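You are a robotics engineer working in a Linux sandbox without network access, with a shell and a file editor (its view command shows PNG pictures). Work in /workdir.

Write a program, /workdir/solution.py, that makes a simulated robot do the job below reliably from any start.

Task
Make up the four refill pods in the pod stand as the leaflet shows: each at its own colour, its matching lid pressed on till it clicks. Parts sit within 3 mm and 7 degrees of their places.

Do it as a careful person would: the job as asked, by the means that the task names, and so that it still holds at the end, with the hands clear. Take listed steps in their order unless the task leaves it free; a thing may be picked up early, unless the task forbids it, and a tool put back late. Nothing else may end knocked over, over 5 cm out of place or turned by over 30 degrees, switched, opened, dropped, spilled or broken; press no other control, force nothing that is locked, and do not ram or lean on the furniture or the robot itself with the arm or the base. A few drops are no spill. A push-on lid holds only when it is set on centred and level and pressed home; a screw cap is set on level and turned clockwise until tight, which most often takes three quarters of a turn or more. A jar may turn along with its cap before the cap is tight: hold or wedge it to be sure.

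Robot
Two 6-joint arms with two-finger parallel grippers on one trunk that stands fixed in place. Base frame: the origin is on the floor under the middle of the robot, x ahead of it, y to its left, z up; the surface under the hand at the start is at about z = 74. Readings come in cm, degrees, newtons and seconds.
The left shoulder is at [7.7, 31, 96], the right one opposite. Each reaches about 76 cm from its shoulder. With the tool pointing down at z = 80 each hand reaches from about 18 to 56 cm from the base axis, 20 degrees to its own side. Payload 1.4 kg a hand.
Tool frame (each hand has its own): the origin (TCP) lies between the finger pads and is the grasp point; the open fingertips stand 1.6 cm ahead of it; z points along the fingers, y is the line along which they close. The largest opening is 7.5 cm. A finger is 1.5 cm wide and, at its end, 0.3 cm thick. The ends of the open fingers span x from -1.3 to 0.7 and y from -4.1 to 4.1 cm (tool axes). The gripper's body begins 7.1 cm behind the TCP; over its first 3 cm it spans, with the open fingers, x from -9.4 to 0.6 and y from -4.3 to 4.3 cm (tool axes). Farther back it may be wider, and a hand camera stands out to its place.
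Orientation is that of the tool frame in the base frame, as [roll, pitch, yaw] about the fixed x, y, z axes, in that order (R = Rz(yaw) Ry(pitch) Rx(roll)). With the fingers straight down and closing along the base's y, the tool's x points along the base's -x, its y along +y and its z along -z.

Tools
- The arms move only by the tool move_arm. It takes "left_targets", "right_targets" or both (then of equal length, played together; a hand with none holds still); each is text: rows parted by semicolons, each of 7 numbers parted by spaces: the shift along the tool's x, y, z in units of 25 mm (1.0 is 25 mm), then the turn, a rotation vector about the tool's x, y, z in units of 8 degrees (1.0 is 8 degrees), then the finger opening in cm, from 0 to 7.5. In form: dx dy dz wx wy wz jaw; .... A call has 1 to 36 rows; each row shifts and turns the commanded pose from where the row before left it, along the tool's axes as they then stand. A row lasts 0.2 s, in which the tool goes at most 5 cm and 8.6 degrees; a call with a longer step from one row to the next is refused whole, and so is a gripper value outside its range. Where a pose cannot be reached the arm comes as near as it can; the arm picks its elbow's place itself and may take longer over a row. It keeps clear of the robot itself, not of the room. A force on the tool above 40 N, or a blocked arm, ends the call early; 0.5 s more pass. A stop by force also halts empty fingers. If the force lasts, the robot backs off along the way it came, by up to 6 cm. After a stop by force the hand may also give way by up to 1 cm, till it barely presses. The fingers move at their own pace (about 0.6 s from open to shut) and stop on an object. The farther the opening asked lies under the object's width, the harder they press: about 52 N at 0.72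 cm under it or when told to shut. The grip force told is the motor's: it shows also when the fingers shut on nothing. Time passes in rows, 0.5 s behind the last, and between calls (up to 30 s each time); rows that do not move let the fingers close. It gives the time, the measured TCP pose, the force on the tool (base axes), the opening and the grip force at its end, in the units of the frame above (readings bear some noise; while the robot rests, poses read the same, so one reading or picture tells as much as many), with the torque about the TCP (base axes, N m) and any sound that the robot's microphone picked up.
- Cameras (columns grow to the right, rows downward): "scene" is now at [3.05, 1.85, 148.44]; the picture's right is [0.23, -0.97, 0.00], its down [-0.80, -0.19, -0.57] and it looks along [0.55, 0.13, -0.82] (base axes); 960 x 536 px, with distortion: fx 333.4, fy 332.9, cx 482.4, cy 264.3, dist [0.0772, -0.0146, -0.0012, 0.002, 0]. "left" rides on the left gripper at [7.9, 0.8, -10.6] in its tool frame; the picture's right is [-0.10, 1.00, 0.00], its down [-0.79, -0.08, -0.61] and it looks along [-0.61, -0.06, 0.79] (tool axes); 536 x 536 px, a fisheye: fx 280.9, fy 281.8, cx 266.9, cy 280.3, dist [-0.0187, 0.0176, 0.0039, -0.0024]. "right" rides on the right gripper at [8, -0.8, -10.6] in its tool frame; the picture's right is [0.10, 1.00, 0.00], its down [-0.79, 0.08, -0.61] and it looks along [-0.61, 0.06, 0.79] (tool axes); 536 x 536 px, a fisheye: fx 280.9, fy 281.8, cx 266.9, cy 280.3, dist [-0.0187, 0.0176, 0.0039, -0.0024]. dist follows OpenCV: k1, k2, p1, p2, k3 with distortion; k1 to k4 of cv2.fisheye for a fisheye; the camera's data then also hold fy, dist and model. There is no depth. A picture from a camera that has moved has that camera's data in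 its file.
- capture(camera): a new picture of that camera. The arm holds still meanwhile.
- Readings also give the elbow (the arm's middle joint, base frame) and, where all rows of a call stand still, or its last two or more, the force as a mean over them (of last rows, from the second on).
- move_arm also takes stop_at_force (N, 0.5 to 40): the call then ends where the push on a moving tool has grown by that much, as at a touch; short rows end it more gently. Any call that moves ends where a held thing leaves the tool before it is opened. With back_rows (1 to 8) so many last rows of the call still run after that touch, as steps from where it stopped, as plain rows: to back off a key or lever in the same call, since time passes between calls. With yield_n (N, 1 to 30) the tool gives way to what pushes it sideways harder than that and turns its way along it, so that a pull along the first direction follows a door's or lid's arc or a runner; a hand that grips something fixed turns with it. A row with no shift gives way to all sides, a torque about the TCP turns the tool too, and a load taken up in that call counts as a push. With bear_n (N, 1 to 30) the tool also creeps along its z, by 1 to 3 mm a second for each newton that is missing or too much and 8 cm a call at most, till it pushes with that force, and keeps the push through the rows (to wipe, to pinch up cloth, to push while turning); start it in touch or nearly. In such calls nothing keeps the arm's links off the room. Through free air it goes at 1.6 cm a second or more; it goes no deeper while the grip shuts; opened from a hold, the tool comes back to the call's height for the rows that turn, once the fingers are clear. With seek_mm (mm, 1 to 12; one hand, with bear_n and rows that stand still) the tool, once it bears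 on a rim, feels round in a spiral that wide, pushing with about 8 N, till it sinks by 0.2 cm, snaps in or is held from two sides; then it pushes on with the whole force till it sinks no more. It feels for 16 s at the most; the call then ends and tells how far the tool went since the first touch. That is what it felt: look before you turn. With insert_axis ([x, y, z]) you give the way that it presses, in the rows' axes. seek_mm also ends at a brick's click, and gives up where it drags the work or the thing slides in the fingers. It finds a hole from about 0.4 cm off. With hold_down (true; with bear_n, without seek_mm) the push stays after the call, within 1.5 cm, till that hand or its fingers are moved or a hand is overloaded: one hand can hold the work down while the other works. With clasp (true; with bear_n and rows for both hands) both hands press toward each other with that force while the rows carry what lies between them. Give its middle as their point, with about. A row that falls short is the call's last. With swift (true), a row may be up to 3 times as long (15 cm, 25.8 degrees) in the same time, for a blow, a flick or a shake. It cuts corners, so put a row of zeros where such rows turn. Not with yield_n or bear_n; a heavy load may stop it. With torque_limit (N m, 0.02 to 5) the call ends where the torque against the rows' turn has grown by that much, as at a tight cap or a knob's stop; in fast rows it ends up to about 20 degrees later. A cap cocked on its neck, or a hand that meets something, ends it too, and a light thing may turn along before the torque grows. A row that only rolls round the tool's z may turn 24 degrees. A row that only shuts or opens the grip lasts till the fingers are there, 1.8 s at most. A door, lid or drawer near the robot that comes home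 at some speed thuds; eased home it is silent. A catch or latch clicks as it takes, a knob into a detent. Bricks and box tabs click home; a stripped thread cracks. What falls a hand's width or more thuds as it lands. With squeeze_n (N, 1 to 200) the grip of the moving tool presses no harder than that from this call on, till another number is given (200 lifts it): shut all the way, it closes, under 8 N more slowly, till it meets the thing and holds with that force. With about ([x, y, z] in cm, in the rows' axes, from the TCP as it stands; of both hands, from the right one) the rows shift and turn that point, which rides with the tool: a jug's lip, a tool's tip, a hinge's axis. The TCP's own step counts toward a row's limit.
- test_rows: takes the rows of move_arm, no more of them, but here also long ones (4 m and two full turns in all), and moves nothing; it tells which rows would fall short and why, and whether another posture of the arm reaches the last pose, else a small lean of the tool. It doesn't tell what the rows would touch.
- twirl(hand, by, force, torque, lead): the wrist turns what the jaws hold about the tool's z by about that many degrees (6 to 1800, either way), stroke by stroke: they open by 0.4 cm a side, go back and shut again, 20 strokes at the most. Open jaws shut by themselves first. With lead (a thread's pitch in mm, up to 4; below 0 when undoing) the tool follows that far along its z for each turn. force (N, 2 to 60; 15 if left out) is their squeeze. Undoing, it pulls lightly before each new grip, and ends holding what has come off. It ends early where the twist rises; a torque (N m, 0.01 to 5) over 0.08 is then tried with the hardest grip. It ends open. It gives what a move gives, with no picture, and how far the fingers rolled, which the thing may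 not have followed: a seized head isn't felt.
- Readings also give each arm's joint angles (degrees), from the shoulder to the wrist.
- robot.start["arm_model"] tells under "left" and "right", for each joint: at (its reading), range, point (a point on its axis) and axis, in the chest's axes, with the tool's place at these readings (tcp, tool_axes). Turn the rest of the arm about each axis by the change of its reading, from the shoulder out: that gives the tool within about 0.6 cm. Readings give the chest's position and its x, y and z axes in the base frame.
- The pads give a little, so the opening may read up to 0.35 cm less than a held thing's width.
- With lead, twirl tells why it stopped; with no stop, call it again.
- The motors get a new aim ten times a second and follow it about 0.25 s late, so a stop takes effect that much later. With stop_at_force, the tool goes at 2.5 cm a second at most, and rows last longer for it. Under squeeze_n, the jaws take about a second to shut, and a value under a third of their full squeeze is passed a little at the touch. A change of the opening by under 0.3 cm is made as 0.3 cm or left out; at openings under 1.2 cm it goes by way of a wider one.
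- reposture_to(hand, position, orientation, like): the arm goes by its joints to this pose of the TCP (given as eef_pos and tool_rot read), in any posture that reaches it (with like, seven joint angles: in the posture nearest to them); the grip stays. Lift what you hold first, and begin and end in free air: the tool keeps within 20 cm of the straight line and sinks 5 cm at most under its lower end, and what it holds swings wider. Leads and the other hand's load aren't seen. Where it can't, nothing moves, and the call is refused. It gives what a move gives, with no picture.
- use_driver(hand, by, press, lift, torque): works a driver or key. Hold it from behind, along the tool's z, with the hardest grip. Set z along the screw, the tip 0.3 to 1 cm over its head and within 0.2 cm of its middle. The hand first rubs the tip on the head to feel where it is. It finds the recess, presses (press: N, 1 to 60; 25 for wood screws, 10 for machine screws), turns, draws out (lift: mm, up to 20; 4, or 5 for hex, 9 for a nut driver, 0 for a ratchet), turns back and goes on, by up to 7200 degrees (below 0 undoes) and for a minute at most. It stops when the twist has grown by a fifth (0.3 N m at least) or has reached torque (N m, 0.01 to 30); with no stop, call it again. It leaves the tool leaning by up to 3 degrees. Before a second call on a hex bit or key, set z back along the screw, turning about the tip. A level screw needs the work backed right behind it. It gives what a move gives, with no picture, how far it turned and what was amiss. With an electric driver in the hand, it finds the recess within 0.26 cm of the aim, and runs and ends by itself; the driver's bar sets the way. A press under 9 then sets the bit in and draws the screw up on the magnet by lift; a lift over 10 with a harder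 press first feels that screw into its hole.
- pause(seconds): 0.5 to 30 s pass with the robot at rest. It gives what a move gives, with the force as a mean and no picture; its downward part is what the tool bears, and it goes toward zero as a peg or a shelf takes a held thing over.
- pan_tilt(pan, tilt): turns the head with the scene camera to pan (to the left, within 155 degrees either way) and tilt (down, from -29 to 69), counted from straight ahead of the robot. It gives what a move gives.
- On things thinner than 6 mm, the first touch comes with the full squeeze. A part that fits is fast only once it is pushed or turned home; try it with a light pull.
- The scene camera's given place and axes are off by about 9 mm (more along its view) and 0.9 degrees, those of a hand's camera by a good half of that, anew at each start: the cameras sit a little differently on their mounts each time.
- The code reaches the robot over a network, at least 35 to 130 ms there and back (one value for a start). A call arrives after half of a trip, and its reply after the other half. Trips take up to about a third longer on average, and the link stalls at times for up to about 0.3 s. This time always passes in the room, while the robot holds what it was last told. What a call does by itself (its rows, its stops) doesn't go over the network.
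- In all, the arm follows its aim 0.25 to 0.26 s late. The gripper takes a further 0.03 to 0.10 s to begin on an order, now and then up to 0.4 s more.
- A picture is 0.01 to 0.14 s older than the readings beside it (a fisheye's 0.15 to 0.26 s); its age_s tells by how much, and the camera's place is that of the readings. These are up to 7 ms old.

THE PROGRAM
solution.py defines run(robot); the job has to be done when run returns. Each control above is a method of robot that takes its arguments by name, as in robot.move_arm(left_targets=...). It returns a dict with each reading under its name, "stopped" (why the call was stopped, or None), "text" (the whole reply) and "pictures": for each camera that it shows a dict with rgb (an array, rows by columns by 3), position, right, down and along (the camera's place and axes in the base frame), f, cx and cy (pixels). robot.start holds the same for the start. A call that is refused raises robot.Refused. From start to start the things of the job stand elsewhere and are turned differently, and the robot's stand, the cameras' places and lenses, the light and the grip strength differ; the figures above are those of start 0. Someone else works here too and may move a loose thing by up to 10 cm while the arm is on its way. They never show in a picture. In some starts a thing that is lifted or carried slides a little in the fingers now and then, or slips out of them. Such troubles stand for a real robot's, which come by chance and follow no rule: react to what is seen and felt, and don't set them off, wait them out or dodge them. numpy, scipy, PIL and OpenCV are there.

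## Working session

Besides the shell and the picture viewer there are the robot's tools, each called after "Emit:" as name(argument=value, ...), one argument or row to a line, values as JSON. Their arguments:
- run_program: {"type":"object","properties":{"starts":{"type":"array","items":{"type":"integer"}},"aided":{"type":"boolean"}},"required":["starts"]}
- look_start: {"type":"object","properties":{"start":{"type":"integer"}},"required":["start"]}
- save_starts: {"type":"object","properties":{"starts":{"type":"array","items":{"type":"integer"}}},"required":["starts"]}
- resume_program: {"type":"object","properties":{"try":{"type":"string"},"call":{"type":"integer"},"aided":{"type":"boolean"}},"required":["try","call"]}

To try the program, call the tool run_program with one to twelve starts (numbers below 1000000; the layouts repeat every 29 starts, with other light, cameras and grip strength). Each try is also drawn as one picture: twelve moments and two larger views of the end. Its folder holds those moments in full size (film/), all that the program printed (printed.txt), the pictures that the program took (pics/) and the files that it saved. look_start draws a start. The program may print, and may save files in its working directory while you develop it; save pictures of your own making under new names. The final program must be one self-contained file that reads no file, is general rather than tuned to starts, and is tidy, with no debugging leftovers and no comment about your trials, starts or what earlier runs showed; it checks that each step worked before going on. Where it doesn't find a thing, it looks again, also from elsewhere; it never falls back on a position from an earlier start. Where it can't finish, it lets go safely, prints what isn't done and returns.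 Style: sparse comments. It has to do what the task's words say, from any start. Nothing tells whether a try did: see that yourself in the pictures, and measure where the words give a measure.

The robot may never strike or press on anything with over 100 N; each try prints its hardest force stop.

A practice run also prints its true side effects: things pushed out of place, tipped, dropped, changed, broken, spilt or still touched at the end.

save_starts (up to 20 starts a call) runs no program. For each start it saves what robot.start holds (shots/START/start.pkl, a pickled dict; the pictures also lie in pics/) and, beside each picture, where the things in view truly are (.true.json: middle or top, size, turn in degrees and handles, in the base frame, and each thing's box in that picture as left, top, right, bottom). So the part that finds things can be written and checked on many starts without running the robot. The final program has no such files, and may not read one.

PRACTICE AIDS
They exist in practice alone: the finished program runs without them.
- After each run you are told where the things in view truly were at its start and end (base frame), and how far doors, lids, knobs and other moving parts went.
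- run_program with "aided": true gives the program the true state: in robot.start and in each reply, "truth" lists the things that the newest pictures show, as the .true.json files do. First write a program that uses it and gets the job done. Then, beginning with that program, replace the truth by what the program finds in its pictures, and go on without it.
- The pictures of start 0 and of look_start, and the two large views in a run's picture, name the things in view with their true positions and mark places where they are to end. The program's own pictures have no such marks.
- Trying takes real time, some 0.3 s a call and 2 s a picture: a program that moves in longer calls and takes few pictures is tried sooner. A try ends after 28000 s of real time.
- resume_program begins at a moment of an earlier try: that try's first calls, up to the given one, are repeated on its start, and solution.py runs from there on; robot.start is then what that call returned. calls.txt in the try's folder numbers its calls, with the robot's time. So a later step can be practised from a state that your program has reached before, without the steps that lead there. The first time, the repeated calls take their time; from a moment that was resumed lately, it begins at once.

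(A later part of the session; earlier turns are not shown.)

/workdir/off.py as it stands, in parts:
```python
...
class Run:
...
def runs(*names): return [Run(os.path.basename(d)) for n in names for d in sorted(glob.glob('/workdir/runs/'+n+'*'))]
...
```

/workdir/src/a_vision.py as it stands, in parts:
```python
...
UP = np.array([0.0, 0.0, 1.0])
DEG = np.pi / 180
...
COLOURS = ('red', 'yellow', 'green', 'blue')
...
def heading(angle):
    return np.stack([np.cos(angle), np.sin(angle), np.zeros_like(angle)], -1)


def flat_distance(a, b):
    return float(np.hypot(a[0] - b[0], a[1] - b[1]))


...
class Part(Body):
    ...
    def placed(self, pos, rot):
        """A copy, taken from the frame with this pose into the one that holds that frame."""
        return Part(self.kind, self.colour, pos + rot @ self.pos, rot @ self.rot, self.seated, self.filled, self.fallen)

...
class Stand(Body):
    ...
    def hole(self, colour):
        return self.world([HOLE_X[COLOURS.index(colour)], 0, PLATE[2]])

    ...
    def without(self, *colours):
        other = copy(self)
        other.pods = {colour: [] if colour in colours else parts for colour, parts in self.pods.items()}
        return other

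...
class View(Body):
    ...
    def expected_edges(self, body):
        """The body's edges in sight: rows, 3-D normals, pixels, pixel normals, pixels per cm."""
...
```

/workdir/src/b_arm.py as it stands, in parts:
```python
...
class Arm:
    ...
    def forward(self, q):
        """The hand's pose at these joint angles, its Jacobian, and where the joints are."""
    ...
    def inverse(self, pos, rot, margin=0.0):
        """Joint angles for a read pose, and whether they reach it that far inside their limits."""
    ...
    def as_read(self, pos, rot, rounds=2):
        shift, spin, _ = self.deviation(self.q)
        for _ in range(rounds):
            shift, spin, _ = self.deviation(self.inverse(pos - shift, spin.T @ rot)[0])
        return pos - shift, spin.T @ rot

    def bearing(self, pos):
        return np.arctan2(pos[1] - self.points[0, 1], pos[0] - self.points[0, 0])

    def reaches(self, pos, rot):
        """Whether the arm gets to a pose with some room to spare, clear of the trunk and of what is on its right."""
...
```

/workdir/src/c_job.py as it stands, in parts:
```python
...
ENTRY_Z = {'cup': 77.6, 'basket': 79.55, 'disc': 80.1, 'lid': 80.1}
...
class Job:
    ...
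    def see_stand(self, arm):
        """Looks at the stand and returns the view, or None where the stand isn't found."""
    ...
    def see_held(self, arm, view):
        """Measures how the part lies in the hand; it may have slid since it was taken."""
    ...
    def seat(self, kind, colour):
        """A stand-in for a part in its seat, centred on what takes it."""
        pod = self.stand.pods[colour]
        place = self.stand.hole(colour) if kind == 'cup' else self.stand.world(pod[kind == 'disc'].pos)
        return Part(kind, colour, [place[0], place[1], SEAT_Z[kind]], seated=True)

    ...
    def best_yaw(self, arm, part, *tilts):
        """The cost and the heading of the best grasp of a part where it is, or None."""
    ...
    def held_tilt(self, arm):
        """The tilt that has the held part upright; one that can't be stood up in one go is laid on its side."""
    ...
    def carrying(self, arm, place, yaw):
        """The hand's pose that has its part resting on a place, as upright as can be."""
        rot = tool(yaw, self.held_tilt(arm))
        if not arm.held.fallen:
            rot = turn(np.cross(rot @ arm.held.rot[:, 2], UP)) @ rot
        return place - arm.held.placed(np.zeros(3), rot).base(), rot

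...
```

Emit:
run_program(
  starts=[109,112,113,116,118],
  aided=true,
)

```text
start 109: the program ran to its end; ended at 700 s after 434 calls; force stops 0; side effects: none; picture: runs/027_start109/film.png
truly, at the start (base frame, cm): pod stand middle [46.6, 9.9, 75.8], turned -157.0 degrees; pod cup middle [51.1, 34.3, 76.1], turned -2.0 degrees; coffee basket middle [45.7, 49.5, 76.3], turned 129.0 degrees; spreader disc middle [43.5, -12.1, 75.0], turned 0.0 degrees; pod cup middle [44.3, 57.4, 76.1], turned -2.0 degrees; coffee basket middle [43.5, 34.6, 76.3], turned -2.0 degrees; spreader disc middle [43.5, -27.3, 75.0], turned 0.0 degrees; pod cup middle [43.8, 42.2, 76.1], turned -2.0 degrees; coffee basket middle [51.9, 57.1, 76.3], turned -2.0 degrees; spreader disc middle [52.0, -20.8, 75.0], turned 122.0 degrees; pod cup middle [53.1, 51.1, 76.1], turned 79.0 degrees; coffee basket middle [51.4, 41.9, 76.3], turned -2.0 degrees; spreader disc middle [51.1, -34.9, 75.0], turned 0.0 degrees; pod lid middle [43.5, -34.9, 75.6], turned 0.0 degrees; pod lid middle [51.1, -12.1, 75.6], turned 0.0 degrees; pod lid middle [43.5, -19.7, 75.6], turned 0.0 degrees
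truly, at the end (base frame, cm): pod stand middle [46.6, 10.0, 75.8], turned -157.0 degrees; pod cup middle [57.4, 14.5, 77.7], turned -41.0 degrees; coffee basket middle [43.1, 8.4, 78.2], turned 70.0 degrees; pod cup middle [50.2, 11.5, 77.7], turned -62.0 degrees; coffee basket middle [35.9, 5.4, 78.2], turned -52.0 degrees; spreader disc middle [35.9, 5.4, 80.1], turned 42.0 degrees; pod cup middle [43.0, 8.5, 77.7], turned -50.0 degrees; pod cup middle [35.9, 5.3, 77.7], turned 15.0 degrees; spreader disc middle [43.0, 8.4, 80.1], turned 58.0 degrees; pod lid middle [57.4, 14.5, 80.0], turned 100.0 degrees; pod lid middle [50.2, 11.5, 80.0], turned 52.0 degrees; pod lid middle [43.0, 8.5, 80.0], turned 31.0 degrees; pod lid middle [35.9, 5.3, 80.0], turned 16.0 degrees; pod tray middle [47.7, 45.8, 74.6], turned -92.0 degrees; pod lid tray middle [47.3, -23.5, 74.6], turned -90.0 degrees
Trouble: a cup has left its place
Trouble: the blue lid did not go in
red pod: made up, lid clicked
yellow pod: made up, lid clicked
green pod: made up, lid clicked
blue pod: made up, lid clicked

start 112: the program ran to its end; ended at 680 s after 421 calls; force stops 0; side effects: none; picture: runs/027_start112/film.png
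truly, at the start (base frame, cm): pod stand middle [45.6, 19.1, 75.8], turned -173.0 degrees; pod cup middle [52.1, 42.3, 76.1], turned 14.0 degrees; coffee basket middle [41.0, 55.2, 76.3], turned 14.0 degrees; spreader disc middle [43.5, -7.1, 75.0], turned 0.0 degrees; pod cup middle [39.2, 62.5, 76.1], turned 14.0 degrees; coffee basket middle [44.7, 40.4, 76.3], turned 14.0 degrees; spreader disc middle [43.5, -22.3, 75.0], turned 0.0 degrees; pod cup middle [42.9, 47.8, 76.1], turned 14.0 degrees; coffee basket middle [46.5, 64.4, 76.3], turned 14.0 degrees; spreader disc middle [52.8, -13.5, 75.0], turned -91.0 degrees; pod cup middle [48.4, 57.0, 76.1], turned 14.0 degrees; coffee basket middle [50.2, 49.6, 76.3], turned 14.0 degrees; spreader disc middle [51.1, -29.9, 75.0], turned 0.0 degrees; pod lid middle [43.5, -29.9, 75.6], turned 0.0 degrees; pod lid middle [51.1, -7.1, 75.6], turned 0.0 degrees; pod lid middle [43.5, -14.7, 75.6], turned 0.0 degrees
truly, at the end (base frame, cm): pod stand middle [45.6, 19.1, 75.8], turned -173.0 degrees; pod cup middle [57.2, 20.5, 77.7], turned -61.0 degrees; coffee basket middle [34.1, 17.7, 78.2], turned -15.0 degrees; pod cup middle [49.5, 19.5, 77.7], turned -46.0 degrees; pod cup middle [41.7, 18.6, 77.7], turned -31.0 degrees; spreader disc middle [34.1, 17.7, 80.1], turned -42.0 degrees; pod cup middle [34.0, 17.7, 77.7], turned -42.0 degrees; pod lid middle [57.2, 20.5, 80.0], turned 89.0 degrees; pod lid middle [49.5, 19.5, 80.0], turned 58.0 degrees; pod lid middle [41.7, 18.6, 80.1], turned 59.0 degrees; pod lid middle [34.0, 17.7, 80.0], turned 50.0 degrees; pod tray middle [45.6, 52.4, 74.6], turned -76.0 degrees; pod lid tray middle [47.3, -18.5, 74.6], turned -90.0 degrees
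Trouble: a cup has left its place
Trouble: a basket has left its place
red pod: made up, lid clicked
yellow pod: made up, lid clicked
green pod: made up, lid clicked
blue pod: made up, lid clicked

start 113: the program ran to its end; ended at 598 s after 383 calls; force stops 0; side effects: none; picture: runs/027_start113/film.png
truly, at the start (base frame, cm): pod stand middle [40.6, 6.4, 75.8], turned -1.0 degrees; pod cup middle [53.6, 31.6, 76.1], turned 2.0 degrees; coffee basket middle [45.6, 46.6, 76.3], turned 2.0 degrees; spreader disc middle [43.5, -12.1, 75.0], turned 0.0 degrees; pod cup middle [45.3, 54.2, 76.1], turned 2.0 degrees; coffee basket middle [46.0, 31.4, 76.3], turned 2.0 degrees; spreader disc middle [43.5, -27.3, 75.0], turned 0.0 degrees; pod cup middle [45.8, 39.0, 76.1], turned 2.0 degrees; coffee basket middle [52.9, 54.4, 76.3], turned 2.0 degrees; spreader disc middle [51.1, -19.7, 75.0], turned 0.0 degrees; pod cup middle [53.2, 46.8, 76.1], turned 2.0 degrees; coffee basket middle [53.4, 39.2, 76.3], turned 2.0 degrees; spreader disc middle [51.1, -34.9, 75.0], turned 0.0 degrees; pod lid middle [43.5, -34.9, 75.6], turned 0.0 degrees; pod lid middle [51.1, -12.1, 75.6], turned 0.0 degrees; pod lid middle [43.5, -19.7, 75.6], turned 0.0 degrees
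truly, at the end (base frame, cm): pod stand middle [40.6, 6.4, 75.8], turned -1.0 degrees; pod cup middle [29.0, 6.7, 77.7], turned -46.0 degrees; coffee basket middle [36.8, 6.5, 78.2], turned -59.0 degrees; pod cup middle [36.8, 6.5, 77.7], turned -68.0 degrees; pod cup middle [44.6, 6.4, 77.7], turned -44.0 degrees; spreader disc middle [44.7, 6.3, 80.1], turned 29.0 degrees; pod cup middle [52.4, 6.2, 77.7], turned -46.0 degrees; coffee basket middle [44.6, 6.3, 78.2], turned -44.0 degrees; spreader disc middle [36.9, 6.5, 80.1], turned 59.0 degrees; pod lid middle [29.0, 6.7, 80.0], turned 65.0 degrees; pod lid middle [36.8, 6.5, 80.0], turned 28.0 degrees; pod lid middle [44.6, 6.4, 80.0], turned 28.0 degrees; pod lid middle [52.4, 6.2, 80.0], turned 67.0 degrees; pod lid tray middle [47.3, -23.5, 74.6], turned -90.0 degrees; pod tray middle [49.5, 42.9, 74.6], turned -88.0 degrees
Trouble: a basket has left its place
red pod: made up, lid clicked
yellow pod: made up, lid clicked
green pod: made up, lid clicked
blue pod: made up, lid clicked

start 116: the program ran to its end; ended at 740 s after 456 calls; force stops 0; side effects: none; picture: runs/027_start116/film.png
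truly, at the start (base frame, cm): pod stand middle [48.1, 19.7, 75.8], turned 172.0 degrees; pod cup middle [57.4, 43.5, 76.1], turned 8.0 degrees; coffee basket middle [46.9, 56.2, 76.3], turned 162.0 degrees; spreader disc middle [47.3, -2.0, 75.0], turned -21.0 degrees; pod cup middle [46.8, 65.1, 76.1], turned 8.0 degrees; coffee basket middle [49.9, 42.5, 76.3], turned 8.0 degrees; spreader disc middle [48.5, -17.3, 75.0], turned 0.0 degrees; pod cup middle [48.9, 50.0, 76.1], turned 8.0 degrees; coffee basket middle [54.4, 66.1, 76.3], turned 8.0 degrees; spreader disc middle [56.1, -9.7, 75.0], turned 0.0 degrees; pod cup middle [55.4, 58.6, 76.1], turned 8.0 degrees; coffee basket middle [56.4, 51.0, 76.3], turned 8.0 degrees; spreader disc middle [56.1, -24.9, 75.0], turned 0.0 degrees; pod lid middle [48.5, -24.9, 75.6], turned 0.0 degrees; pod lid middle [56.1, -2.1, 75.6], turned 0.0 degrees; pod lid middle [48.5, -9.7, 75.6], turned 0.0 degrees
truly, at the end (base frame, cm): pod stand middle [48.1, 19.7, 75.8], turned 172.0 degrees; pod cup middle [59.7, 18.1, 77.7], turned -19.0 degrees; pod cup middle [52.0, 19.1, 77.7], turned -50.0 degrees; pod cup middle [44.3, 20.3, 77.7], turned -31.0 degrees; pod cup middle [36.6, 21.3, 77.7], turned -34.0 degrees; pod lid middle [59.7, 18.1, 80.0], turned 77.0 degrees; pod lid middle [52.0, 19.1, 80.0], turned 53.0 degrees; pod lid middle [44.3, 20.3, 80.0], turned 59.0 degrees; pod lid middle [36.6, 21.3, 80.0], turned 69.0 degrees; pod tray middle [52.1, 54.3, 74.6], turned -82.0 degrees; pod lid tray middle [52.3, -13.5, 74.6], turned -90.0 degrees
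Trouble: a basket has left its place
red pod: made up, lid clicked
yellow pod: made up, lid clicked
green pod: made up, lid clicked
blue pod: made up, lid clicked

start 118: the program ran to its end; ended at 659 s after 408 calls; force stops 0; side effects: none; picture: runs/027_start118/film.png
truly, at the start (base frame, cm): pod stand middle [42.2, 15.7, 75.8], turned 98.0 degrees; pod cup middle [51.4, 40.0, 76.1], turned -2.0 degrees; coffee basket middle [42.9, 55.2, 76.3], turned -14.0 degrees; spreader disc middle [44.2, -6.8, 75.0], turned 174.0 degrees; pod cup middle [44.6, 63.0, 76.1], turned -2.0 degrees; coffee basket middle [43.8, 40.3, 76.3], turned -2.0 degrees; spreader disc middle [43.8, -22.2, 75.0], turned 3.0 degrees; pod cup middle [44.1, 47.9, 76.1], turned -2.0 degrees; coffee basket middle [52.2, 62.8, 76.3], turned -2.0 degrees; spreader disc middle [51.0, -14.2, 75.0], turned 3.0 degrees; pod cup middle [51.9, 55.2, 76.1], turned -2.0 degrees; coffee basket middle [51.7, 47.6, 76.3], turned -2.0 degrees; spreader disc middle [51.8, -29.4, 75.0], turned 3.0 degrees; pod lid middle [44.2, -29.8, 75.6], turned 3.0 degrees; pod lid middle [50.6, -6.6, 75.6], turned 3.0 degrees; pod lid middle [43.4, -14.6, 75.6], turned 3.0 degrees
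truly, at the end (base frame, cm): pod stand middle [42.2, 15.7, 75.8], turned 98.0 degrees; pod cup middle [43.9, 4.2, 77.7], turned -50.0 degrees; pod cup middle [42.8, 11.9, 77.7], turned -68.0 degrees; pod cup middle [41.6, 19.6, 77.7], turned -45.0 degrees; pod cup middle [40.4, 27.3, 77.7], turned -36.0 degrees; pod lid middle [43.9, 4.2, 80.0], turned 47.0 degrees; pod lid middle [42.8, 11.9, 80.0], turned 24.0 degrees; pod lid middle [41.6, 19.6, 80.0], turned 63.0 degrees; pod lid middle [40.4, 27.3, 80.0], turned 85.0 degrees; pod lid tray middle [47.4, -18.2, 74.6], turned -87.0 degrees; pod tray middle [48.0, 51.5, 74.6], turned -92.0 degrees
Trouble: the disc did not go in
red pod: made up, lid clicked
yellow pod: made up, lid clicked
green pod: made up, lid clicked
blue pod: made up, lid clicked
```

```bash
cd /workdir; n=$(grep -n "did not go in" runs/027_start109/debug.txt | head -1 | cut -d: -f1); sed -n "$((n-32)),$((n+34))p" runs/027_start109/debug.txt | cut -c1-230; echo ------; n=$(grep -n "did not go in" runs/027_start118/debug.txt | head -1 | cut -d: -f1); sed -n "$((n-22)),$((n+22))p" runs/027_start118/debug.txt | cut -c1-230
```

```text
#361 PLAN right green lid [ 43.39 -19.74  74.38] -> green tilt 16.0 swing 0.0
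#365 parts right moved [ 0.01  0.02 -0.03] [ 0.1   0.18 -0.05] | blue lid 50.6 -28.2 74.38 m0.91; green lid 43.3 -20.3 74.49 m0.86
#366 settle [0.13 0.01 0.05] F [0.  0.4 1.8] w 6.29
#367 settle [-0.03 -0.03 -0.01] F [-0.6 -0.1  0.4] w 6.29
#368 grip 4.89
#371 stand [47.08  9.57 74.  ] -159.1 m 0.8 43 moved [-0.27 -0.01  0.02] [-0.03 -0.13  0.44]
#371 held green lid [42.04  8.07 81.53] lean [-0.4  0.2] m 0.93 81 moved [-0.07 -0.06  0.03] TRUE [41.7, 8.4] [81.4, 83.9] tilt 1
#374 stand [47.08  9.64 74.  ] -159.02 m 0.88 53 moved [ 0.01 -0.02 -0.04] [ 0.09 -0.28  0.01]
#374 held green lid [43.59  8.16 81.67] lean [-0.82 -0.14] m 0.96 79 moved [-0.03 -0.05  0.04] TRUE [43.2, 8.5] [81.6, 84.0] tilt 1
#379 settle [-0.01  0.04 -0.11] F [ 0.3  0.  -0.5] w 5.04
#381 settle [-0.11 -0.14 -0.23] F [ 2.5  2.8 -0.2] w 5.04
#383 settle [0.03 0.02 0.13] F [1.3 2.  6.8] w 5.04
#385 held green lid [43.47  8.25 78.95] lean [1.36 1.43] m 0.87 79 moved [ 0.03  0.03 -0.04] TRUE [43.2, 8.6] [78.8, 81.6] tilt 4
#389 stand [47.17  9.59 74.01] -159.17 m 0.92 70 moved [-0.02 -0.   -0.09] [-0.18 -0.05  0.04]
#389 pod green lid [43.38  8.05 79.08] lean [ 0.14 -0.03] m 0.98 85 moved [-0.1  -0.09  0.16] TRUE [43.0, 8.4] [78.9, 81.3] tilt 0
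#391 settle [-0.15 -0.05  0.21] F [-0.3 -0.8  0.6] w 0.0
#392 settle [-0.23 -0.19 -0.07] F [1.2 0.4 7.7] w 0.0
#393 settle [-0.22 -0.21 -0.19] F [-0.2 -0.6 13. ] w 0.0
#394 settle [-0.24 -0.2  -0.27] F [-0.1 -0.3 17.2] w 0.0
   #395 ['heard: snap']
#395 settle [-0.26 -0.24 -0.43] F [-2.8 -2.2 18.6] w 0.0

#396 PLAN right blue lid [ 50.55 -28.15  74.38] -> blue tilt 8.0 swing 0.0
#399 parts right moved [-0.02 -0.    0.04] [0.12 0.03 0.04] | blue lid 50.8 -27.9 74.26 m0.90
#400 settle [-0.   -0.07  0.1 ] F [0.6 0.6 0.5] w 6.42
#402 settle [ 0.1  -0.    0.02] F [-1.7  0.3  0.1] w 6.42
#403 grip 4.89
#406 stand [47.14  9.48 74.  ] -158.61 m 0.7 20 moved [0.01 0.03 0.03] [ 0.14 -0.05 -0.03]
#406 held blue lid [36.52  5.46 81.49] lean [-0.27 -0.04] m 0.95 80 moved [-0.05 -0.07  0.05] TRUE [43.0, 8.4] [78.8, 81.2] tilt 0
#408 settle [-0.01 -0.    0.05] F [-1.5 -2.6 -1. ] w 5.04
#409 settle [-0.1  -0.06  0.03] F [0.5 1.  1.8] w 5.04
#410 settle [0.07 0.03 0.42] F [-0.9 -0.3  6.1] w 5.04
#411 TROUBLE the blue lid did not go in
#414 stand [47.22  9.32 74.01] -158.83 m 0.88 120 moved [-0.01  0.01 -0.09] [-0.03 -0.21  0.01]
#414 held blue lid [36.21  5.31 81.88] lean [ 1.2 -0.5] m 0.47 81 moved [-0.03  0.07 -0.05] TRUE [43.0, 8.4] [78.8, 81.2] tilt 0
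#414 held blue lid [36.01  5.14 82.  ] lean [7.01 2.16] m 0.94 77 moved [-0.11 -0.04  0.07] TRUE [43.0, 8.4] [78.8, 81.2] tilt 0
#417 stand [47.05  9.4  74.01] -158.7 m 0.95 132 moved [-0.   -0.05 -0.16] [-0.29  0.04  0.02]
#417 held blue lid [36.25  4.91 81.3 ] lean [0.43 0.24] m 0.97 77 moved [-0.02 -0.    0.02] TRUE [43.0, 8.4] [78.8, 81.2] tilt 0
#419 settle [0.02 0.01 0.05] F [ 0.3 -0.3  1.4] w 5.04
#420 settle [-0.07 -0.08 -0.06] F [0.2 0.7 2.7] w 5.04
#421 settle [-0.02  0.01  0.25] F [ 0.7 -0.1  7.8] w 5.02
#423 held blue lid [36.16  5.13 79.15] lean [3.57 1.23] m 0.71 77 moved [ 0.1   0.02 -0.08] TRUE [43.0, 8.4] [78.8, 81.2] tilt 0
#423 held blue lid [36.15  5.15 79.13] lean [4.43 1.11] m 0.83 78 moved [ 0.1   0.03 -0.1 ] TRUE [43.0, 8.4] [78.8, 81.2] tilt 0
#427 stand [46.77  9.29 74.03] -158.64 m 0.82 191 moved [ 0.01 -0.03 -0.27] [-0.24  0.09  0.03]
#427 pod blue lid [35.83  5.02 79.1 ] lean [-0.19  0.03] m 0.94 84 moved [-0.11 -0.05  0.14] TRUE [43.0, 8.4] [78.8, 81.2] tilt 0
#429 settle [-0.12 -0.17  0.01] F [1.9 1.5 0.4] w 0.0
#430 settle [-0.14 -0.15 -0.07] F [0.4 1.6 8.3] w 0.0
#431 settle [-0.14 -0.1  -0.14] F [ 0.5  0.5 13.3] w 0.0
   #432 ['heard: snap']
#432 settle [-0.11 -0.15 -0.31] F [-1.4 -1.3 16.8] w 0.0
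calls 434 wall 1252.14 cpu 103.38
------
#160 settle [-0.01  0.08  0.04] F [-1.1  1.   0.9] w 2.48
#161 grip 1.06
#164 stand [42.32 15.46 74.01] 97.64 m 0.86 44 moved [-0.01  0.03 -0.08] [ 0.15 -0.02  0.  ]
#164 held disc [43.69  4.6  80.79] lean [ 0.45 -0.18] m 0.92 52 moved [-0.08  0.05  0.02] TRUE [43.7, 4.8] [80.7, 82.0] tilt 1
#167 stand [42.27 15.53 74.  ] 97.44 m 0.89 66 moved [ 0.01 -0.    0.03] [ 0.19 -0.05 -0.  ]
#167 held disc [46.56  1.97 84.52] lean [-0.59  0.29] m 0.87 52 moved [-0.03  0.02  0.04] TRUE [46.7, 2.2] [84.5, 85.7] tilt 0
#171 settle [ 0.    0.02 -0.08] F [ 1.9 -1.   0.5] w 1.06
#173 settle [ 0.04 -0.03  0.02] F [ 0.7 -0.5  5.4] w 1.06
#177 stand [42.34 15.52 74.01] 97.8 m 0.91 48 moved [-0.01  0.   -0.12] [ 0.11  0.02 -0.02]
#177 pod disc [43.89  3.94 79.47] lean [-1.67  1.74] m 0.95 63 moved [-0.05  0.03 -0.03] TRUE [43.8, 4.2] [79.5, 80.7] tilt 0

#177 PLAN right disc [ 51.23 -15.    74.28] -> yellow tilt 20.0 swing 0.0
#181 parts right moved [-0.01 -0.16  0.01] [-0.36 -0.03  0.47] | disc 43.2 -21.7 74.37 m0.99; yellow lid 50.1 -6.4 74.43 m0.95; blue lid 50.7 -21.4 74.41 m0.91; disc 50.6 -13.8 74.27 m0.78; green lid 42.9 -14.2 74.52 m0.76
#184 parts right moved [-0.14 -0.05  0.03] [-0.11  0.23  0.01] | disc 43.1 -21.8 74.40 m0.99; yellow lid 49.9 -6.5 74.48 m0.94; blue lid 50.6 -21.5 74.42 m0.91; disc 50.5 -13.9 74.25 m0.83
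#185 settle [0.11 0.1  0.03] F [ 0.5 -0.4  1. ] w 2.51
#186 settle [0.06 0.03 0.  ] F [0.4 0.4 0.8] w 2.51
#187 grip 1.06
#190 stand [42.28 15.67 74.  ] 97.57 m 0.85 49 moved [ 0.54 -0.39 -0.28] [-0.45 -0.44  0.28]
#190 held disc [43.39 11.22 80.76] lean [-0.71  0.35] m 0.75 51 moved [0.02 0.05 0.08] TRUE [43.3, 11.2] [80.8, 82.0] tilt 1
#190 held disc [43.36 11.18 80.81] lean [-0.76  0.56] m 0.76 50 moved [-0.01  0.01  0.13] TRUE [43.3, 11.2] [80.8, 82.0] tilt 1
#194 settle [ 0.02 -0.04 -0.09] F [ 1.   1.6 -0.1] w 1.06
#196 settle [-0.09 -0.08  0.34] F [-2.4 -2.7  7.8] w 1.06
#197 TROUBLE the disc did not go in
#200 stand [42.28 15.67 74.01] 97.57 m 0.85 50 moved [ 0.01  0.01 -0.13] [-0.32 -0.27  0.06]
#200 held disc [42.47 11.44 80.73] lean [1.06 0.36] m 0.82 50 moved [-0.01 -0.03  0.02] TRUE [42.4, 11.5] [80.7, 82.0] tilt 1
#204 settle [-0.02 -0.01 -0.03] F [ 3.1  3.9 -0.7] w 1.06
#207 settle [-0.07 -0.04  0.17] F [-1.4 -1.2 10.5] w 1.06
#211 stand [42.26 15.75 74.  ] 97.7 m 0.91 63 moved [ 0.02 -0.04  0.  ] [-0.08 -0.21  0.04]
#211 pod disc [42.88 11.92 79.46] lean [-0.86 -1.54] m 1.0 63 moved [ 0.09  0.01 -0.02] TRUE [42.8, 11.8] [79.5, 80.7] tilt 0

#211 PLAN right disc [ 43.08 -21.84  74.4 ] -> [32.  0. 74.] tilt 8.0 swing 0.0
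#214 parts right moved [-0.05 -0.    0.01] [0.   0.15 0.02] | blue lid 50.6 -22.3 74.39 m0.98; disc 51.3 -29.9 74.19 m0.81; green lid 42.7 -15.1 74.47 m0.89; red lid 43.4 -30.1 74.54 m0.83; disc 43.2 -22.6 74.38 m0.83
#215 settle [ 0.05  0.05 -0.06] F [ 1.   0.6 -0.6] w 2.57
#216 settle [0.03 0.03 0.08] F [ 0.1 -0.2  0.2] w 2.57
#217 grip 1.06
#220 held disc [31.94 -0.01 79.07] lean [0.13 0.  ] m 0.76 42 moved [-0.01  0.03  0.01] TRUE [32.1, 0.0] [78.8, 80.0] tilt 1
#220 held disc [31.92 -0.04 79.06] lean [1.44 2.51] m 0.77 44 moved [-0.02  0.03 -0.  ] TRUE [32.1, 0.0] [78.8, 80.0] tilt 1
#220 spot disc [31.94 -0.01 79.64] lean 0.13 head 1.61 m 0.0 TRUE [32.1, 0.0] [78.8, 80.0] tilt 1
#222 settle [-0.08 -0.07  0.22] F [-0.5 -1.   8.1] w 1.06

#224 PLAN left disc [32.  0. 74.] -> green tilt 8.0 swing 0.0
#228 parts left moved [-0.01 -0.02 -0.04] [ 0.04 -0.    0.  ] | disc 32.1 -0.5 74.14 m0.96
#229 settle [ 0.05 -0.    0.02] F [-0.3  0.4  1.1] w 2.57
#230 settle [0.01 0.02 0.07] F [-0.9  0.1  0.1] w 2.57
#231 grip 1.09
```

```bash
cd /workdir; export OMP_NUM_THREADS=1 OPENBLAS_NUM_THREADS=1; cat > tmp/d1.py <<'E'
exec(open('/workdir/off.py').read())
r=Run('027_start109')
job,arm=r.at(406)
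view=job.see_stand(arm); job.see_held(arm,view)
print(job.stand.seen, job.stand.match)
colour='blue';kind='lid'
grasp=job.best_yaw(arm, job.seat(kind,colour), job.held_tilt(arm)); print(grasp, (grasp[1]-arm.bearing(job.seat(kind,colour).pos))/DEG, job.held_tilt(arm)/DEG)
def at(z,beyond=0.0):
    place = job.seat(kind, colour).pos * [1, 1, 0] + UP * z + beyond * heading(grasp[1])
    return job.carrying(arm, place, grasp[1])
for a in ((81.6,0),(84.1,3.2),(84.1,0),(83,3.2),(82.5,2.5)):
    pos,rot=at(*a)
    farther = pos + 1.3 * heading(arm.bearing(pos))
    q, ok = arm.inverse(*arm.as_read(farther, rot, 1), margin=5 * DEG)
    _, _, jac, joints = arm.forward(q)
    print(a,arm.reaches(pos,rot),ok,np.linalg.svd(jac[:3, :3], compute_uv=False)[-1],q/DEG,flat_distance(pos,arm.points[0]))
print(arm.limits/DEG)
E
timeout 550 python - < tmp/d1.py
python - <<'E'
import glob,re,collections
# stand samples seen at last look before a lid/disc/basket/cup entry, versus outcome
rows=[]
for f in sorted(glob.glob('/workdir/runs/02[0-7]_*/debug.txt')):
    L=open(f).read().split('\n'); last=None; kind=None
    for i,l in enumerate(L):
        m=re.match(r'#(\d+) stand .* m ([\d.]+) (\d+) moved',l)
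        if m and i+1<len(L) and ' held ' in L[i+1]:
            kind=[k for k in('cup','basket','disc','lid') if k in L[i+1].split('[')[0]][0]
            j=i+1
            while ' held ' in L[j]: j+=1
            if ' settle ' in L[j]:
                out='ok'
                for k in range(j,min(len(L),j+14)):
                    if 'TROUBLE' in L[k] and ('go in' in L[k] or 'sit' in L[k] or 'caught' in L[k]): out='BAD';break
                    if 'PLAN' in L[k] or (' stand ' in L[k] and ' held ' in L[k+1]): break
                rows.append((kind,int(m.group(3)),float(m.group(2)),out,f.split('/')[-2],m.group(1)))
for kind in('cup','basket','disc','lid'):
    print(kind)
    for lo,hi in((0,30),(30,45),(45,55),(55,70),(70,100),(100,999)):
        R=[r for r in rows if r[0]==kind and lo<=r[1]<hi]
        print('  ',lo,hi,len(R),sum(r[3]=='BAD' for r in R),[r[4][:3]+'_'+r[4][9:]+'#'+r[5] for r in R if r[3]=='BAD'][:8])
E
```

```text
20 0.7006481826893743
(0.0, np.float64(0.8609525736327679)) 0.0 7.973674165569315
(81.6, 0) True True 16.379799595258323 [49.18 55.97 51.9  65.84 89.94  0.82] 46.34670082102058
(84.1, 3.2) False False 13.485585076332422 [49.21 64.68 29.87 78.78 89.79  0.89] 49.5467007902472
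(84.1, 0) True True 15.951998290424056 [49.18 55.31 47.44 70.95 89.94  0.82] 46.34670082102058
(83, 3.2) False False 9.989063143371029 [49.23 75.9   9.61 83.   89.95  0.88] 49.5467007902472
(82.5, 2.5) True True 12.784858811682108 [49.23 68.43 25.62 79.63 89.95  0.87] 48.84670079663435
[[-148.  -88.    2.  -88.    2. -118.]
 [ 173.  118.  175.   88.  178.  118.]]
cup
   0 30 0 0 []
   30 45 0 0 []
   45 55 0 0 []
   55 70 0 0 []
   70 100 7 0 []
   100 999 150 0 []
basket
   0 30 2 0 []
   30 45 2 0 []
   45 55 11 0 []
   55 70 19 0 []
   70 100 35 0 []
   100 999 86 0 []
disc
   0 30 5 0 []
   30 45 5 0 []
   45 55 9 2 ['021_51#246', '027_118#190']
   55 70 24 4 ['021_33#244', '021_33#277', '021_37#259', '022_55#179']
   70 100 31 1 ['020_44#187']
   100 999 92 2 ['020_29#192', '021_38#257']
lid
   0 30 9 3 ['020_51#396', '020_51#408', '027_109#406']
   30 45 11 0 []
   45 55 11 0 []
   55 70 17 0 []
   70 100 24 0 []
   100 999 90 1 ['022_48#384']
```

```bash
cd /workdir; python - <<'E'
import glob,re,collections,numpy as np
rows=[]
for f in sorted(glob.glob('/workdir/runs/02[0-7]_*/debug.txt')):
    L=open(f).read().split('\n')
    for i,l in enumerate(L):
        m=re.match(r'#(\d+) stand .* m ([\d.]+) (\d+) moved \[([^\]]*)\]',l)
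        if m and i+1<len(L) and ' held ' in L[i+1]:
            kind=[k for k in('cup','basket','disc','lid') if k in L[i+1].split('[')[0]][0]
            j=i+1
            while ' held ' in L[j]: j+=1
            if ' settle ' in L[j] and kind in('disc','lid'):
                out='ok'
                for k in range(j,min(len(L),j+14)):
                    if 'TROUBLE' in L[k] and ('go in' in L[k] or 'sit' in L[k] or 'caught' in L[k]): out='BAD';break
                    if 'PLAN' in L[k] or (' stand ' in L[k] and ' held ' in L[k+1]): break
                hp=np.array(re.search(r'\[([^\]]*)\]',L[j-1]).group(1).split(),float)
                hm=float(re.search(r' m ([\d.]+)',L[j-1]).group(1))
                mv=np.array(m.group(4).split(),float)
                # final seat from the following 'pod' line
                seat=None
                for k in range(j,min(len(L),j+40)):
                    if ' pod ' in L[k]: seat=np.array(re.search(r'\[([^\]]*)\]',L[k]).group(1).split(),float);break
                if seat is None: continue
                side=[x for x in L[:i] if 'PLAN' in x][-1]
                tilt=float(re.search(r'tilt ([\d.-]+)',side).group(1))
                rows.append((kind,int(m.group(3)),float(m.group(2)),out,f.split('/')[-2][:3]+'_'+f.split('/')[-2][9:]+'#'+m.group(1),hp[2]>83,np.hypot(*(hp-seat)[:2]),np.hypot(*mv[:2]),hm,tilt,side.split()[2]))
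for kind in('disc','lid'):
    R=[r for r in rows if r[0]==kind]
    print(kind,len(R))
    for r in R:
        if r[3]=='BAD': print('   ',[round(float(x),2) if isinstance(x,(float,np.floating)) else x for x in r[1:]])
    for name,fn in (('aside',lambda r:r[5]),('off>0.5 not aside',lambda r:not r[5] and r[6]>0.5),('off .3-.5',lambda r:not r[5] and 0.3<r[6]<=0.5),('off<.3',lambda r:not r[5] and r[6]<=0.3),('tilt>=20',lambda r:r[9]>=20),('tilt<20',lambda r:r[9]<20),('heldmatch<.8',lambda r:r[8]<.8)):
        S=[r for r in R if fn(r)]; print('  ',name,len(S),sum(r[3]=='BAD' for r in S))
E
```

```text
disc 166
    [119, 0.99, 'BAD', '020_29#192', np.False_, 0.33, 0.04, 0.94, 20.0, 'left']
    [88, 0.97, 'BAD', '020_44#187', np.False_, 0.49, 0.04, 0.89, 16.0, 'left']
    [60, 0.86, 'BAD', '021_33#244', np.False_, 0.56, 0.35, 1.0, 12.0, 'right']
    [68, 0.9, 'BAD', '021_33#277', np.True_, 3.17, 0.04, 0.87, 8.0, 'right']
    [56, 0.94, 'BAD', '021_37#259', np.False_, 0.39, 0.05, 0.89, 12.0, 'left']
    [145, 0.77, 'BAD', '021_38#257', np.False_, 0.45, 0.53, 0.3, 20.0, 'right']
    [50, 0.94, 'BAD', '021_51#246', np.False_, 0.57, 0.13, 0.89, 16.0, 'right']
    [55, 0.94, 'BAD', '022_55#179', np.False_, 0.54, 0.01, 0.83, 16.0, 'left']
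    [49, 0.85, 'BAD', '027_118#190', np.False_, 0.88, 0.67, 0.76, 20.0, 'right']
   aside 6 1
   off>0.5 not aside 25 4
   off .3-.5 44 4
   off<.3 91 0
   tilt>=20 23 3
   tilt<20 143 6
   heldmatch<.8 7 2
lid 159
    [19, 0.81, 'BAD', '020_51#396', np.False_, 0.6, 0.04, 0.94, 8.0, 'right']
    [22, 0.63, 'BAD', '020_51#408', np.False_, 0.57, 0.04, 0.95, 8.0, 'right']
    [106, 0.84, 'BAD', '022_48#384', np.False_, 0.04, 0.01, 0.91, 16.0, 'left']
    [20, 0.7, 'BAD', '027_109#406', np.False_, 0.82, 0.03, 0.95, 8.0, 'right']
   aside 10 0
   off>0.5 not aside 45 3
   off .3-.5 53 0
   off<.3 51 1
   tilt>=20 28 0
   tilt<20 131 4
   heldmatch<.8 25 0
```

```bash
cd /workdir; export OMP_NUM_THREADS=1 OPENBLAS_NUM_THREADS=1; cat > tmp/d2.py <<'E'
exec(open('/workdir/off.py').read())
import re
cands=[(1.5,0),(4,3.2),(2.5,2.5),(4,2),(5.5,1.2),(7,0),(4,-3.2)]
print(cands)
for r in runs('020_','021_','022_start5','022_start6','022_start48','027_'):
    for n in sorted(r.states):
        L=r.lines.get(n,[])
        if n not in r.pic or len(L)<2 or ' stand ' not in L[0] or ' held ' not in L[1]: continue
        seen=int(re.search(r' m [\d.]+ (\d+)',L[0]).group(1))
        if seen>=48: continue
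        try:
            job,arm=r.at(n)
            view=job.see_stand(arm); job.see_held(arm,view)
        except Exception as e:
            print(r.name,n,e); continue
        kind=arm.held.kind
        hp=view.held.pos
        if hp[2]>ENTRY_Z[kind]+2.5: continue
        colour=min(COLOURS,key=lambda c:flat_distance(job.stand.hole(c),hp))
        rot=arm.pose()[1]; yaw=np.arctan2(-rot[0,1],rot[1,1])
        out=[]
        for dz,b in cands:
            place=job.seat(kind,colour).pos*[1,1,0]+UP*(ENTRY_Z[kind]+dz)+b*heading(yaw)
            pose=job.carrying(arm,place,yaw)
            v=copy(view); d=pose[0]-arm.pose()[0]; v.pos=view.pos+d
            v.held=arm.held.placed(arm.pose()[0]+d,rot); v.occluders=[job.stand,v.held]
            bare=job.stand.without(*COLOURS)
            own=[p.placed(job.stand.pos,job.stand.rot) for p in job.stand.pods[colour][:2]]
            v.occluders=[job.stand,v.held]
            n1=len(v.expected_edges(job.stand)[0])
            v.occluders=[v.held,job.stand.without(colour)]+own
            n2=sum(len(v.expected_edges(p)[0]) for p in own)
            out.append('%s%3d/%2d'%(' ' if arm.reaches(*pose) else 'x',n1,n2))
        print(r.name[:3],r.name[9:].ljust(3),n,kind.ljust(6),seen,' '.join(out),flush=True)
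E
timeout 570 python - < tmp/d2.py
```

```text
[(1.5, 0), (4, 3.2), (2.5, 2.5), (4, 2), (5.5, 1.2), (7, 0), (4, -3.2)]
020 51  266 disc   24  188/75 x496/107  325/107  418/107  471/109  468/110  123/20
020 51  396 lid    19   58/25 x187/103  138/85  161/96  164/94  139/85   32/ 0
020 51  405 lid    20   48/13  182/95  132/77  144/81  148/84  130/78   33/ 0
020 51  408 lid    22   62/33  207/93  151/90  168/95  181/95  184/95   36/ 6
020 51  416 lid    23   61/27  198/95  144/87  163/95  176/95  178/95   37/ 4
020 51  419 lid    24   86/46  257/94  188/94  220/95  246/95  256/95   63/31
020 52  265 disc   25  157/77 x310/107 x247/108 x278/108 x292/108 x294/110  117/44
020 52  412 lid    29   99/29 x184/95 x160/83 x165/94 x172/95 x168/96   80/ 0
020 53  141 basket 21  218/58  513/80  363/84  399/86  413/89  397/88  137/24
020 54  262 disc   37  395/79 x454/108 x441/109 x448/109 x453/110 x456/109  384/73
020 54  265 disc   40  393/80 x458/108 x439/109 x446/109 x453/109 x452/108  388/74
020 54  404 lid    20  205/38 x320/95 x306/96 x318/96 x320/97 x322/96  170/14
020 57  147 basket 21  231/56  528/80  437/86  474/87  475/88  429/90  133/25
020 57  264 disc   27  293/74  524/107  492/106  505/106  505/108  489/109  204/20
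020 57  362 lid    46  189/37  335/93  291/94  319/94  338/95  335/94  149/12
020 57  400 lid    21   86/27  292/92  217/78  242/95  245/95  236/94   29/ 0
021 31  84 basket 45  198/59  216/85  216/87  229/86  244/88  266/88  230/50
021 31  174 disc   45  253/79  315/108  299/110  318/111  329/110  364/111  301/52
021 31  193 disc   47  434/83 x505/109 x490/108 x500/109 x509/109 x512/109  425/74
021 31  272 lid    33  295/29 x501/95 x428/84 x455/94 x458/95  445/95  205/ 0
021 31  297 lid    34  238/39 x420/94 x375/95 x402/95 x414/95 x411/93  194/13
021 31  341 lid    46  247/14  454/93  374/72  390/78  395/79  373/76  191/ 0
021 31  384 lid    35  221/20  388/97  325/76  345/81  341/82  333/79  167/ 0
021 33  274 disc   25  183/76  415/107  294/106  336/107  376/110  387/109  127/28
021 34  148 basket 24  126/59  314/84  253/84  267/84  268/88  256/88   74/28
021 34  284 disc   32  193/76  453/107  334/107  359/110  367/110  360/110  120/33
021 34  454 lid    23   57/26  190/93  148/79  163/93  161/96  152/93   40/ 0
021 35  92 basket 46  189/64  202/89  218/89  221/87  237/88  240/88  241/59
021 35  146 basket 22  235/58  532/80  411/85  462/87  483/87  460/90  172/31
021 35  379 lid    21   58/21  234/91  171/76  197/86  201/92  185/85   29/ 0
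021 36  118 basket 40  214/62 x229/87 x225/87 x236/87 x257/88 x275/89  261/52
021 36  299 disc   40  260/84 x274/108 x264/108 x274/108 x299/108  329/108  330/79
021 36  393 lid    42  198/38 x246/93 x238/95 x249/95 x276/95 x294/94  245/18
021 36  440 lid    45  253/29 x404/98 x346/84 x378/96 x413/98 x427/97  239/ 0
021 51  289 disc   29  197/77 x509/111  349/107  459/108  486/111  482/111  128/18
021 51  423 lid    21   52/16 x165/92  126/74  133/79  138/83  126/79   40/ 0
022 50  103 basket 41  187/65  171/87  184/87  193/87  196/87  221/88  220/62
022 50  264 basket 21  235/58  527/80  435/85  474/86  469/88  446/89  142/25
022 50  286 disc   43  234/82 x271/110  264/112  287/109  305/110  314/110  291/75
022 50  416 disc   23  336/76  540/110  490/107  511/107  510/108  496/111  234/20
022 50  574 lid    21   67/24  257/91  192/76  215/87  221/95  202/87   28/ 0
022 55  139 basket 35  364/59  535/80  498/85  517/86  516/88  516/87  283/25
022 55  188 disc   40  284/78 x324/105 x313/108 x337/109 x359/109 x413/110  330/65
022 55  295 lid    47  227/35 x298/93 x283/91 x304/93 x339/93 x375/94  249/11
022 56  295 basket 25  368/65  479/88  442/88  462/87  481/89  483/88 x365/61
022 56  426 disc   23  214/75  500/105  451/105  487/107  489/109  483/109  185/31
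022 56  543 lid    22   51/20  200/92  145/73  167/84  177/91  162/84   32/ 0
022 60  274 disc   44  261/79  298/106  276/107  292/108  324/109  351/110  310/58
022 60  407 lid    31  258/27 x498/95 x419/83 x449/94 x453/95  440/96  183/ 0
022 60  410 lid    34  263/27 x490/93 x416/83 x448/94 x451/95  440/95  195/ 0
022 60  427 lid    34  232/38 x421/93 x372/94 x395/94 x410/95 x404/94  194/13
022 60  472 lid    40  252/24  445/96  380/80  393/86  406/90  383/84  203/ 0
022 60  516 lid    37  228/22  382/95  324/76  348/86  354/89  335/80  166/ 0
027 109 256 disc   25  171/75 x386/107  269/106  316/109  346/109  350/109  101/20
027 109 371 lid    43 x207/33 x328/96 x295/92 x306/95 x313/95 x312/95  170/ 5
027 109 406 lid    20   57/23 x177/95  138/77  154/86  152/89  139/82   44/ 0
027 112 266 disc   42  393/80 x457/109 x441/107 x446/108 x448/108 x453/108  388/74
027 112 400 lid    20  202/36 x319/94 x311/95 x315/95 x318/95 x320/95  176/14
027 113 153 basket 36  374/57  534/81  507/85  518/88  522/89  517/88  293/27
027 118 80 basket 43  206/60  225/86  218/89  226/88  243/88  260/87  249/55
027 118 164 disc   44  268/77  313/107  284/110  306/110  338/111  364/111  318/60
027 118 281 lid    36  301/31 x502/110 x444/98 x468/108 x467/113 x459/107  214/ 0
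027 118 306 lid    32  244/37 x410/92 x376/94 x396/95 x405/95 x397/94  191/11
027 118 345 lid    42  250/22  435/91  371/76  389/85  396/92  379/84  206/ 0
027 118 389 lid    41  228/24  369/92  319/78  351/89  355/93  337/85  168/ 0
```

```bash
cd /workdir; cat > tmp/sheet2.py <<'E'
import sys,glob,cv2,numpy as np,os
run,lo,hi=sys.argv[1],int(sys.argv[2]),int(sys.argv[3])
ps=[p for p in sorted(glob.glob('/workdir/runs/%s/pics/*.png'%run)) if lo<=int(os.path.basename(p).split('_')[0])<=hi]
ims=[]
for p in ps:
    im=cv2.imread(p)[60:330,130:410]; im=np.clip(im*(110/np.median(im)),0,255).astype(np.uint8)
    cv2.putText(im,os.path.basename(p)[:5],(3,15),0,0.5,(0,255,255),1); ims.append(im)
while len(ims)%6: ims.append(np.zeros_like(ims[0]))
cv2.imwrite('/workdir/tmp/a.png',np.vstack([np.hstack(ims[i:i+6]) for i in range(0,len(ims),6)]))
print(len(ps))
E
python tmp/sheet2.py 026_start113 270 425
```

```text
25
```

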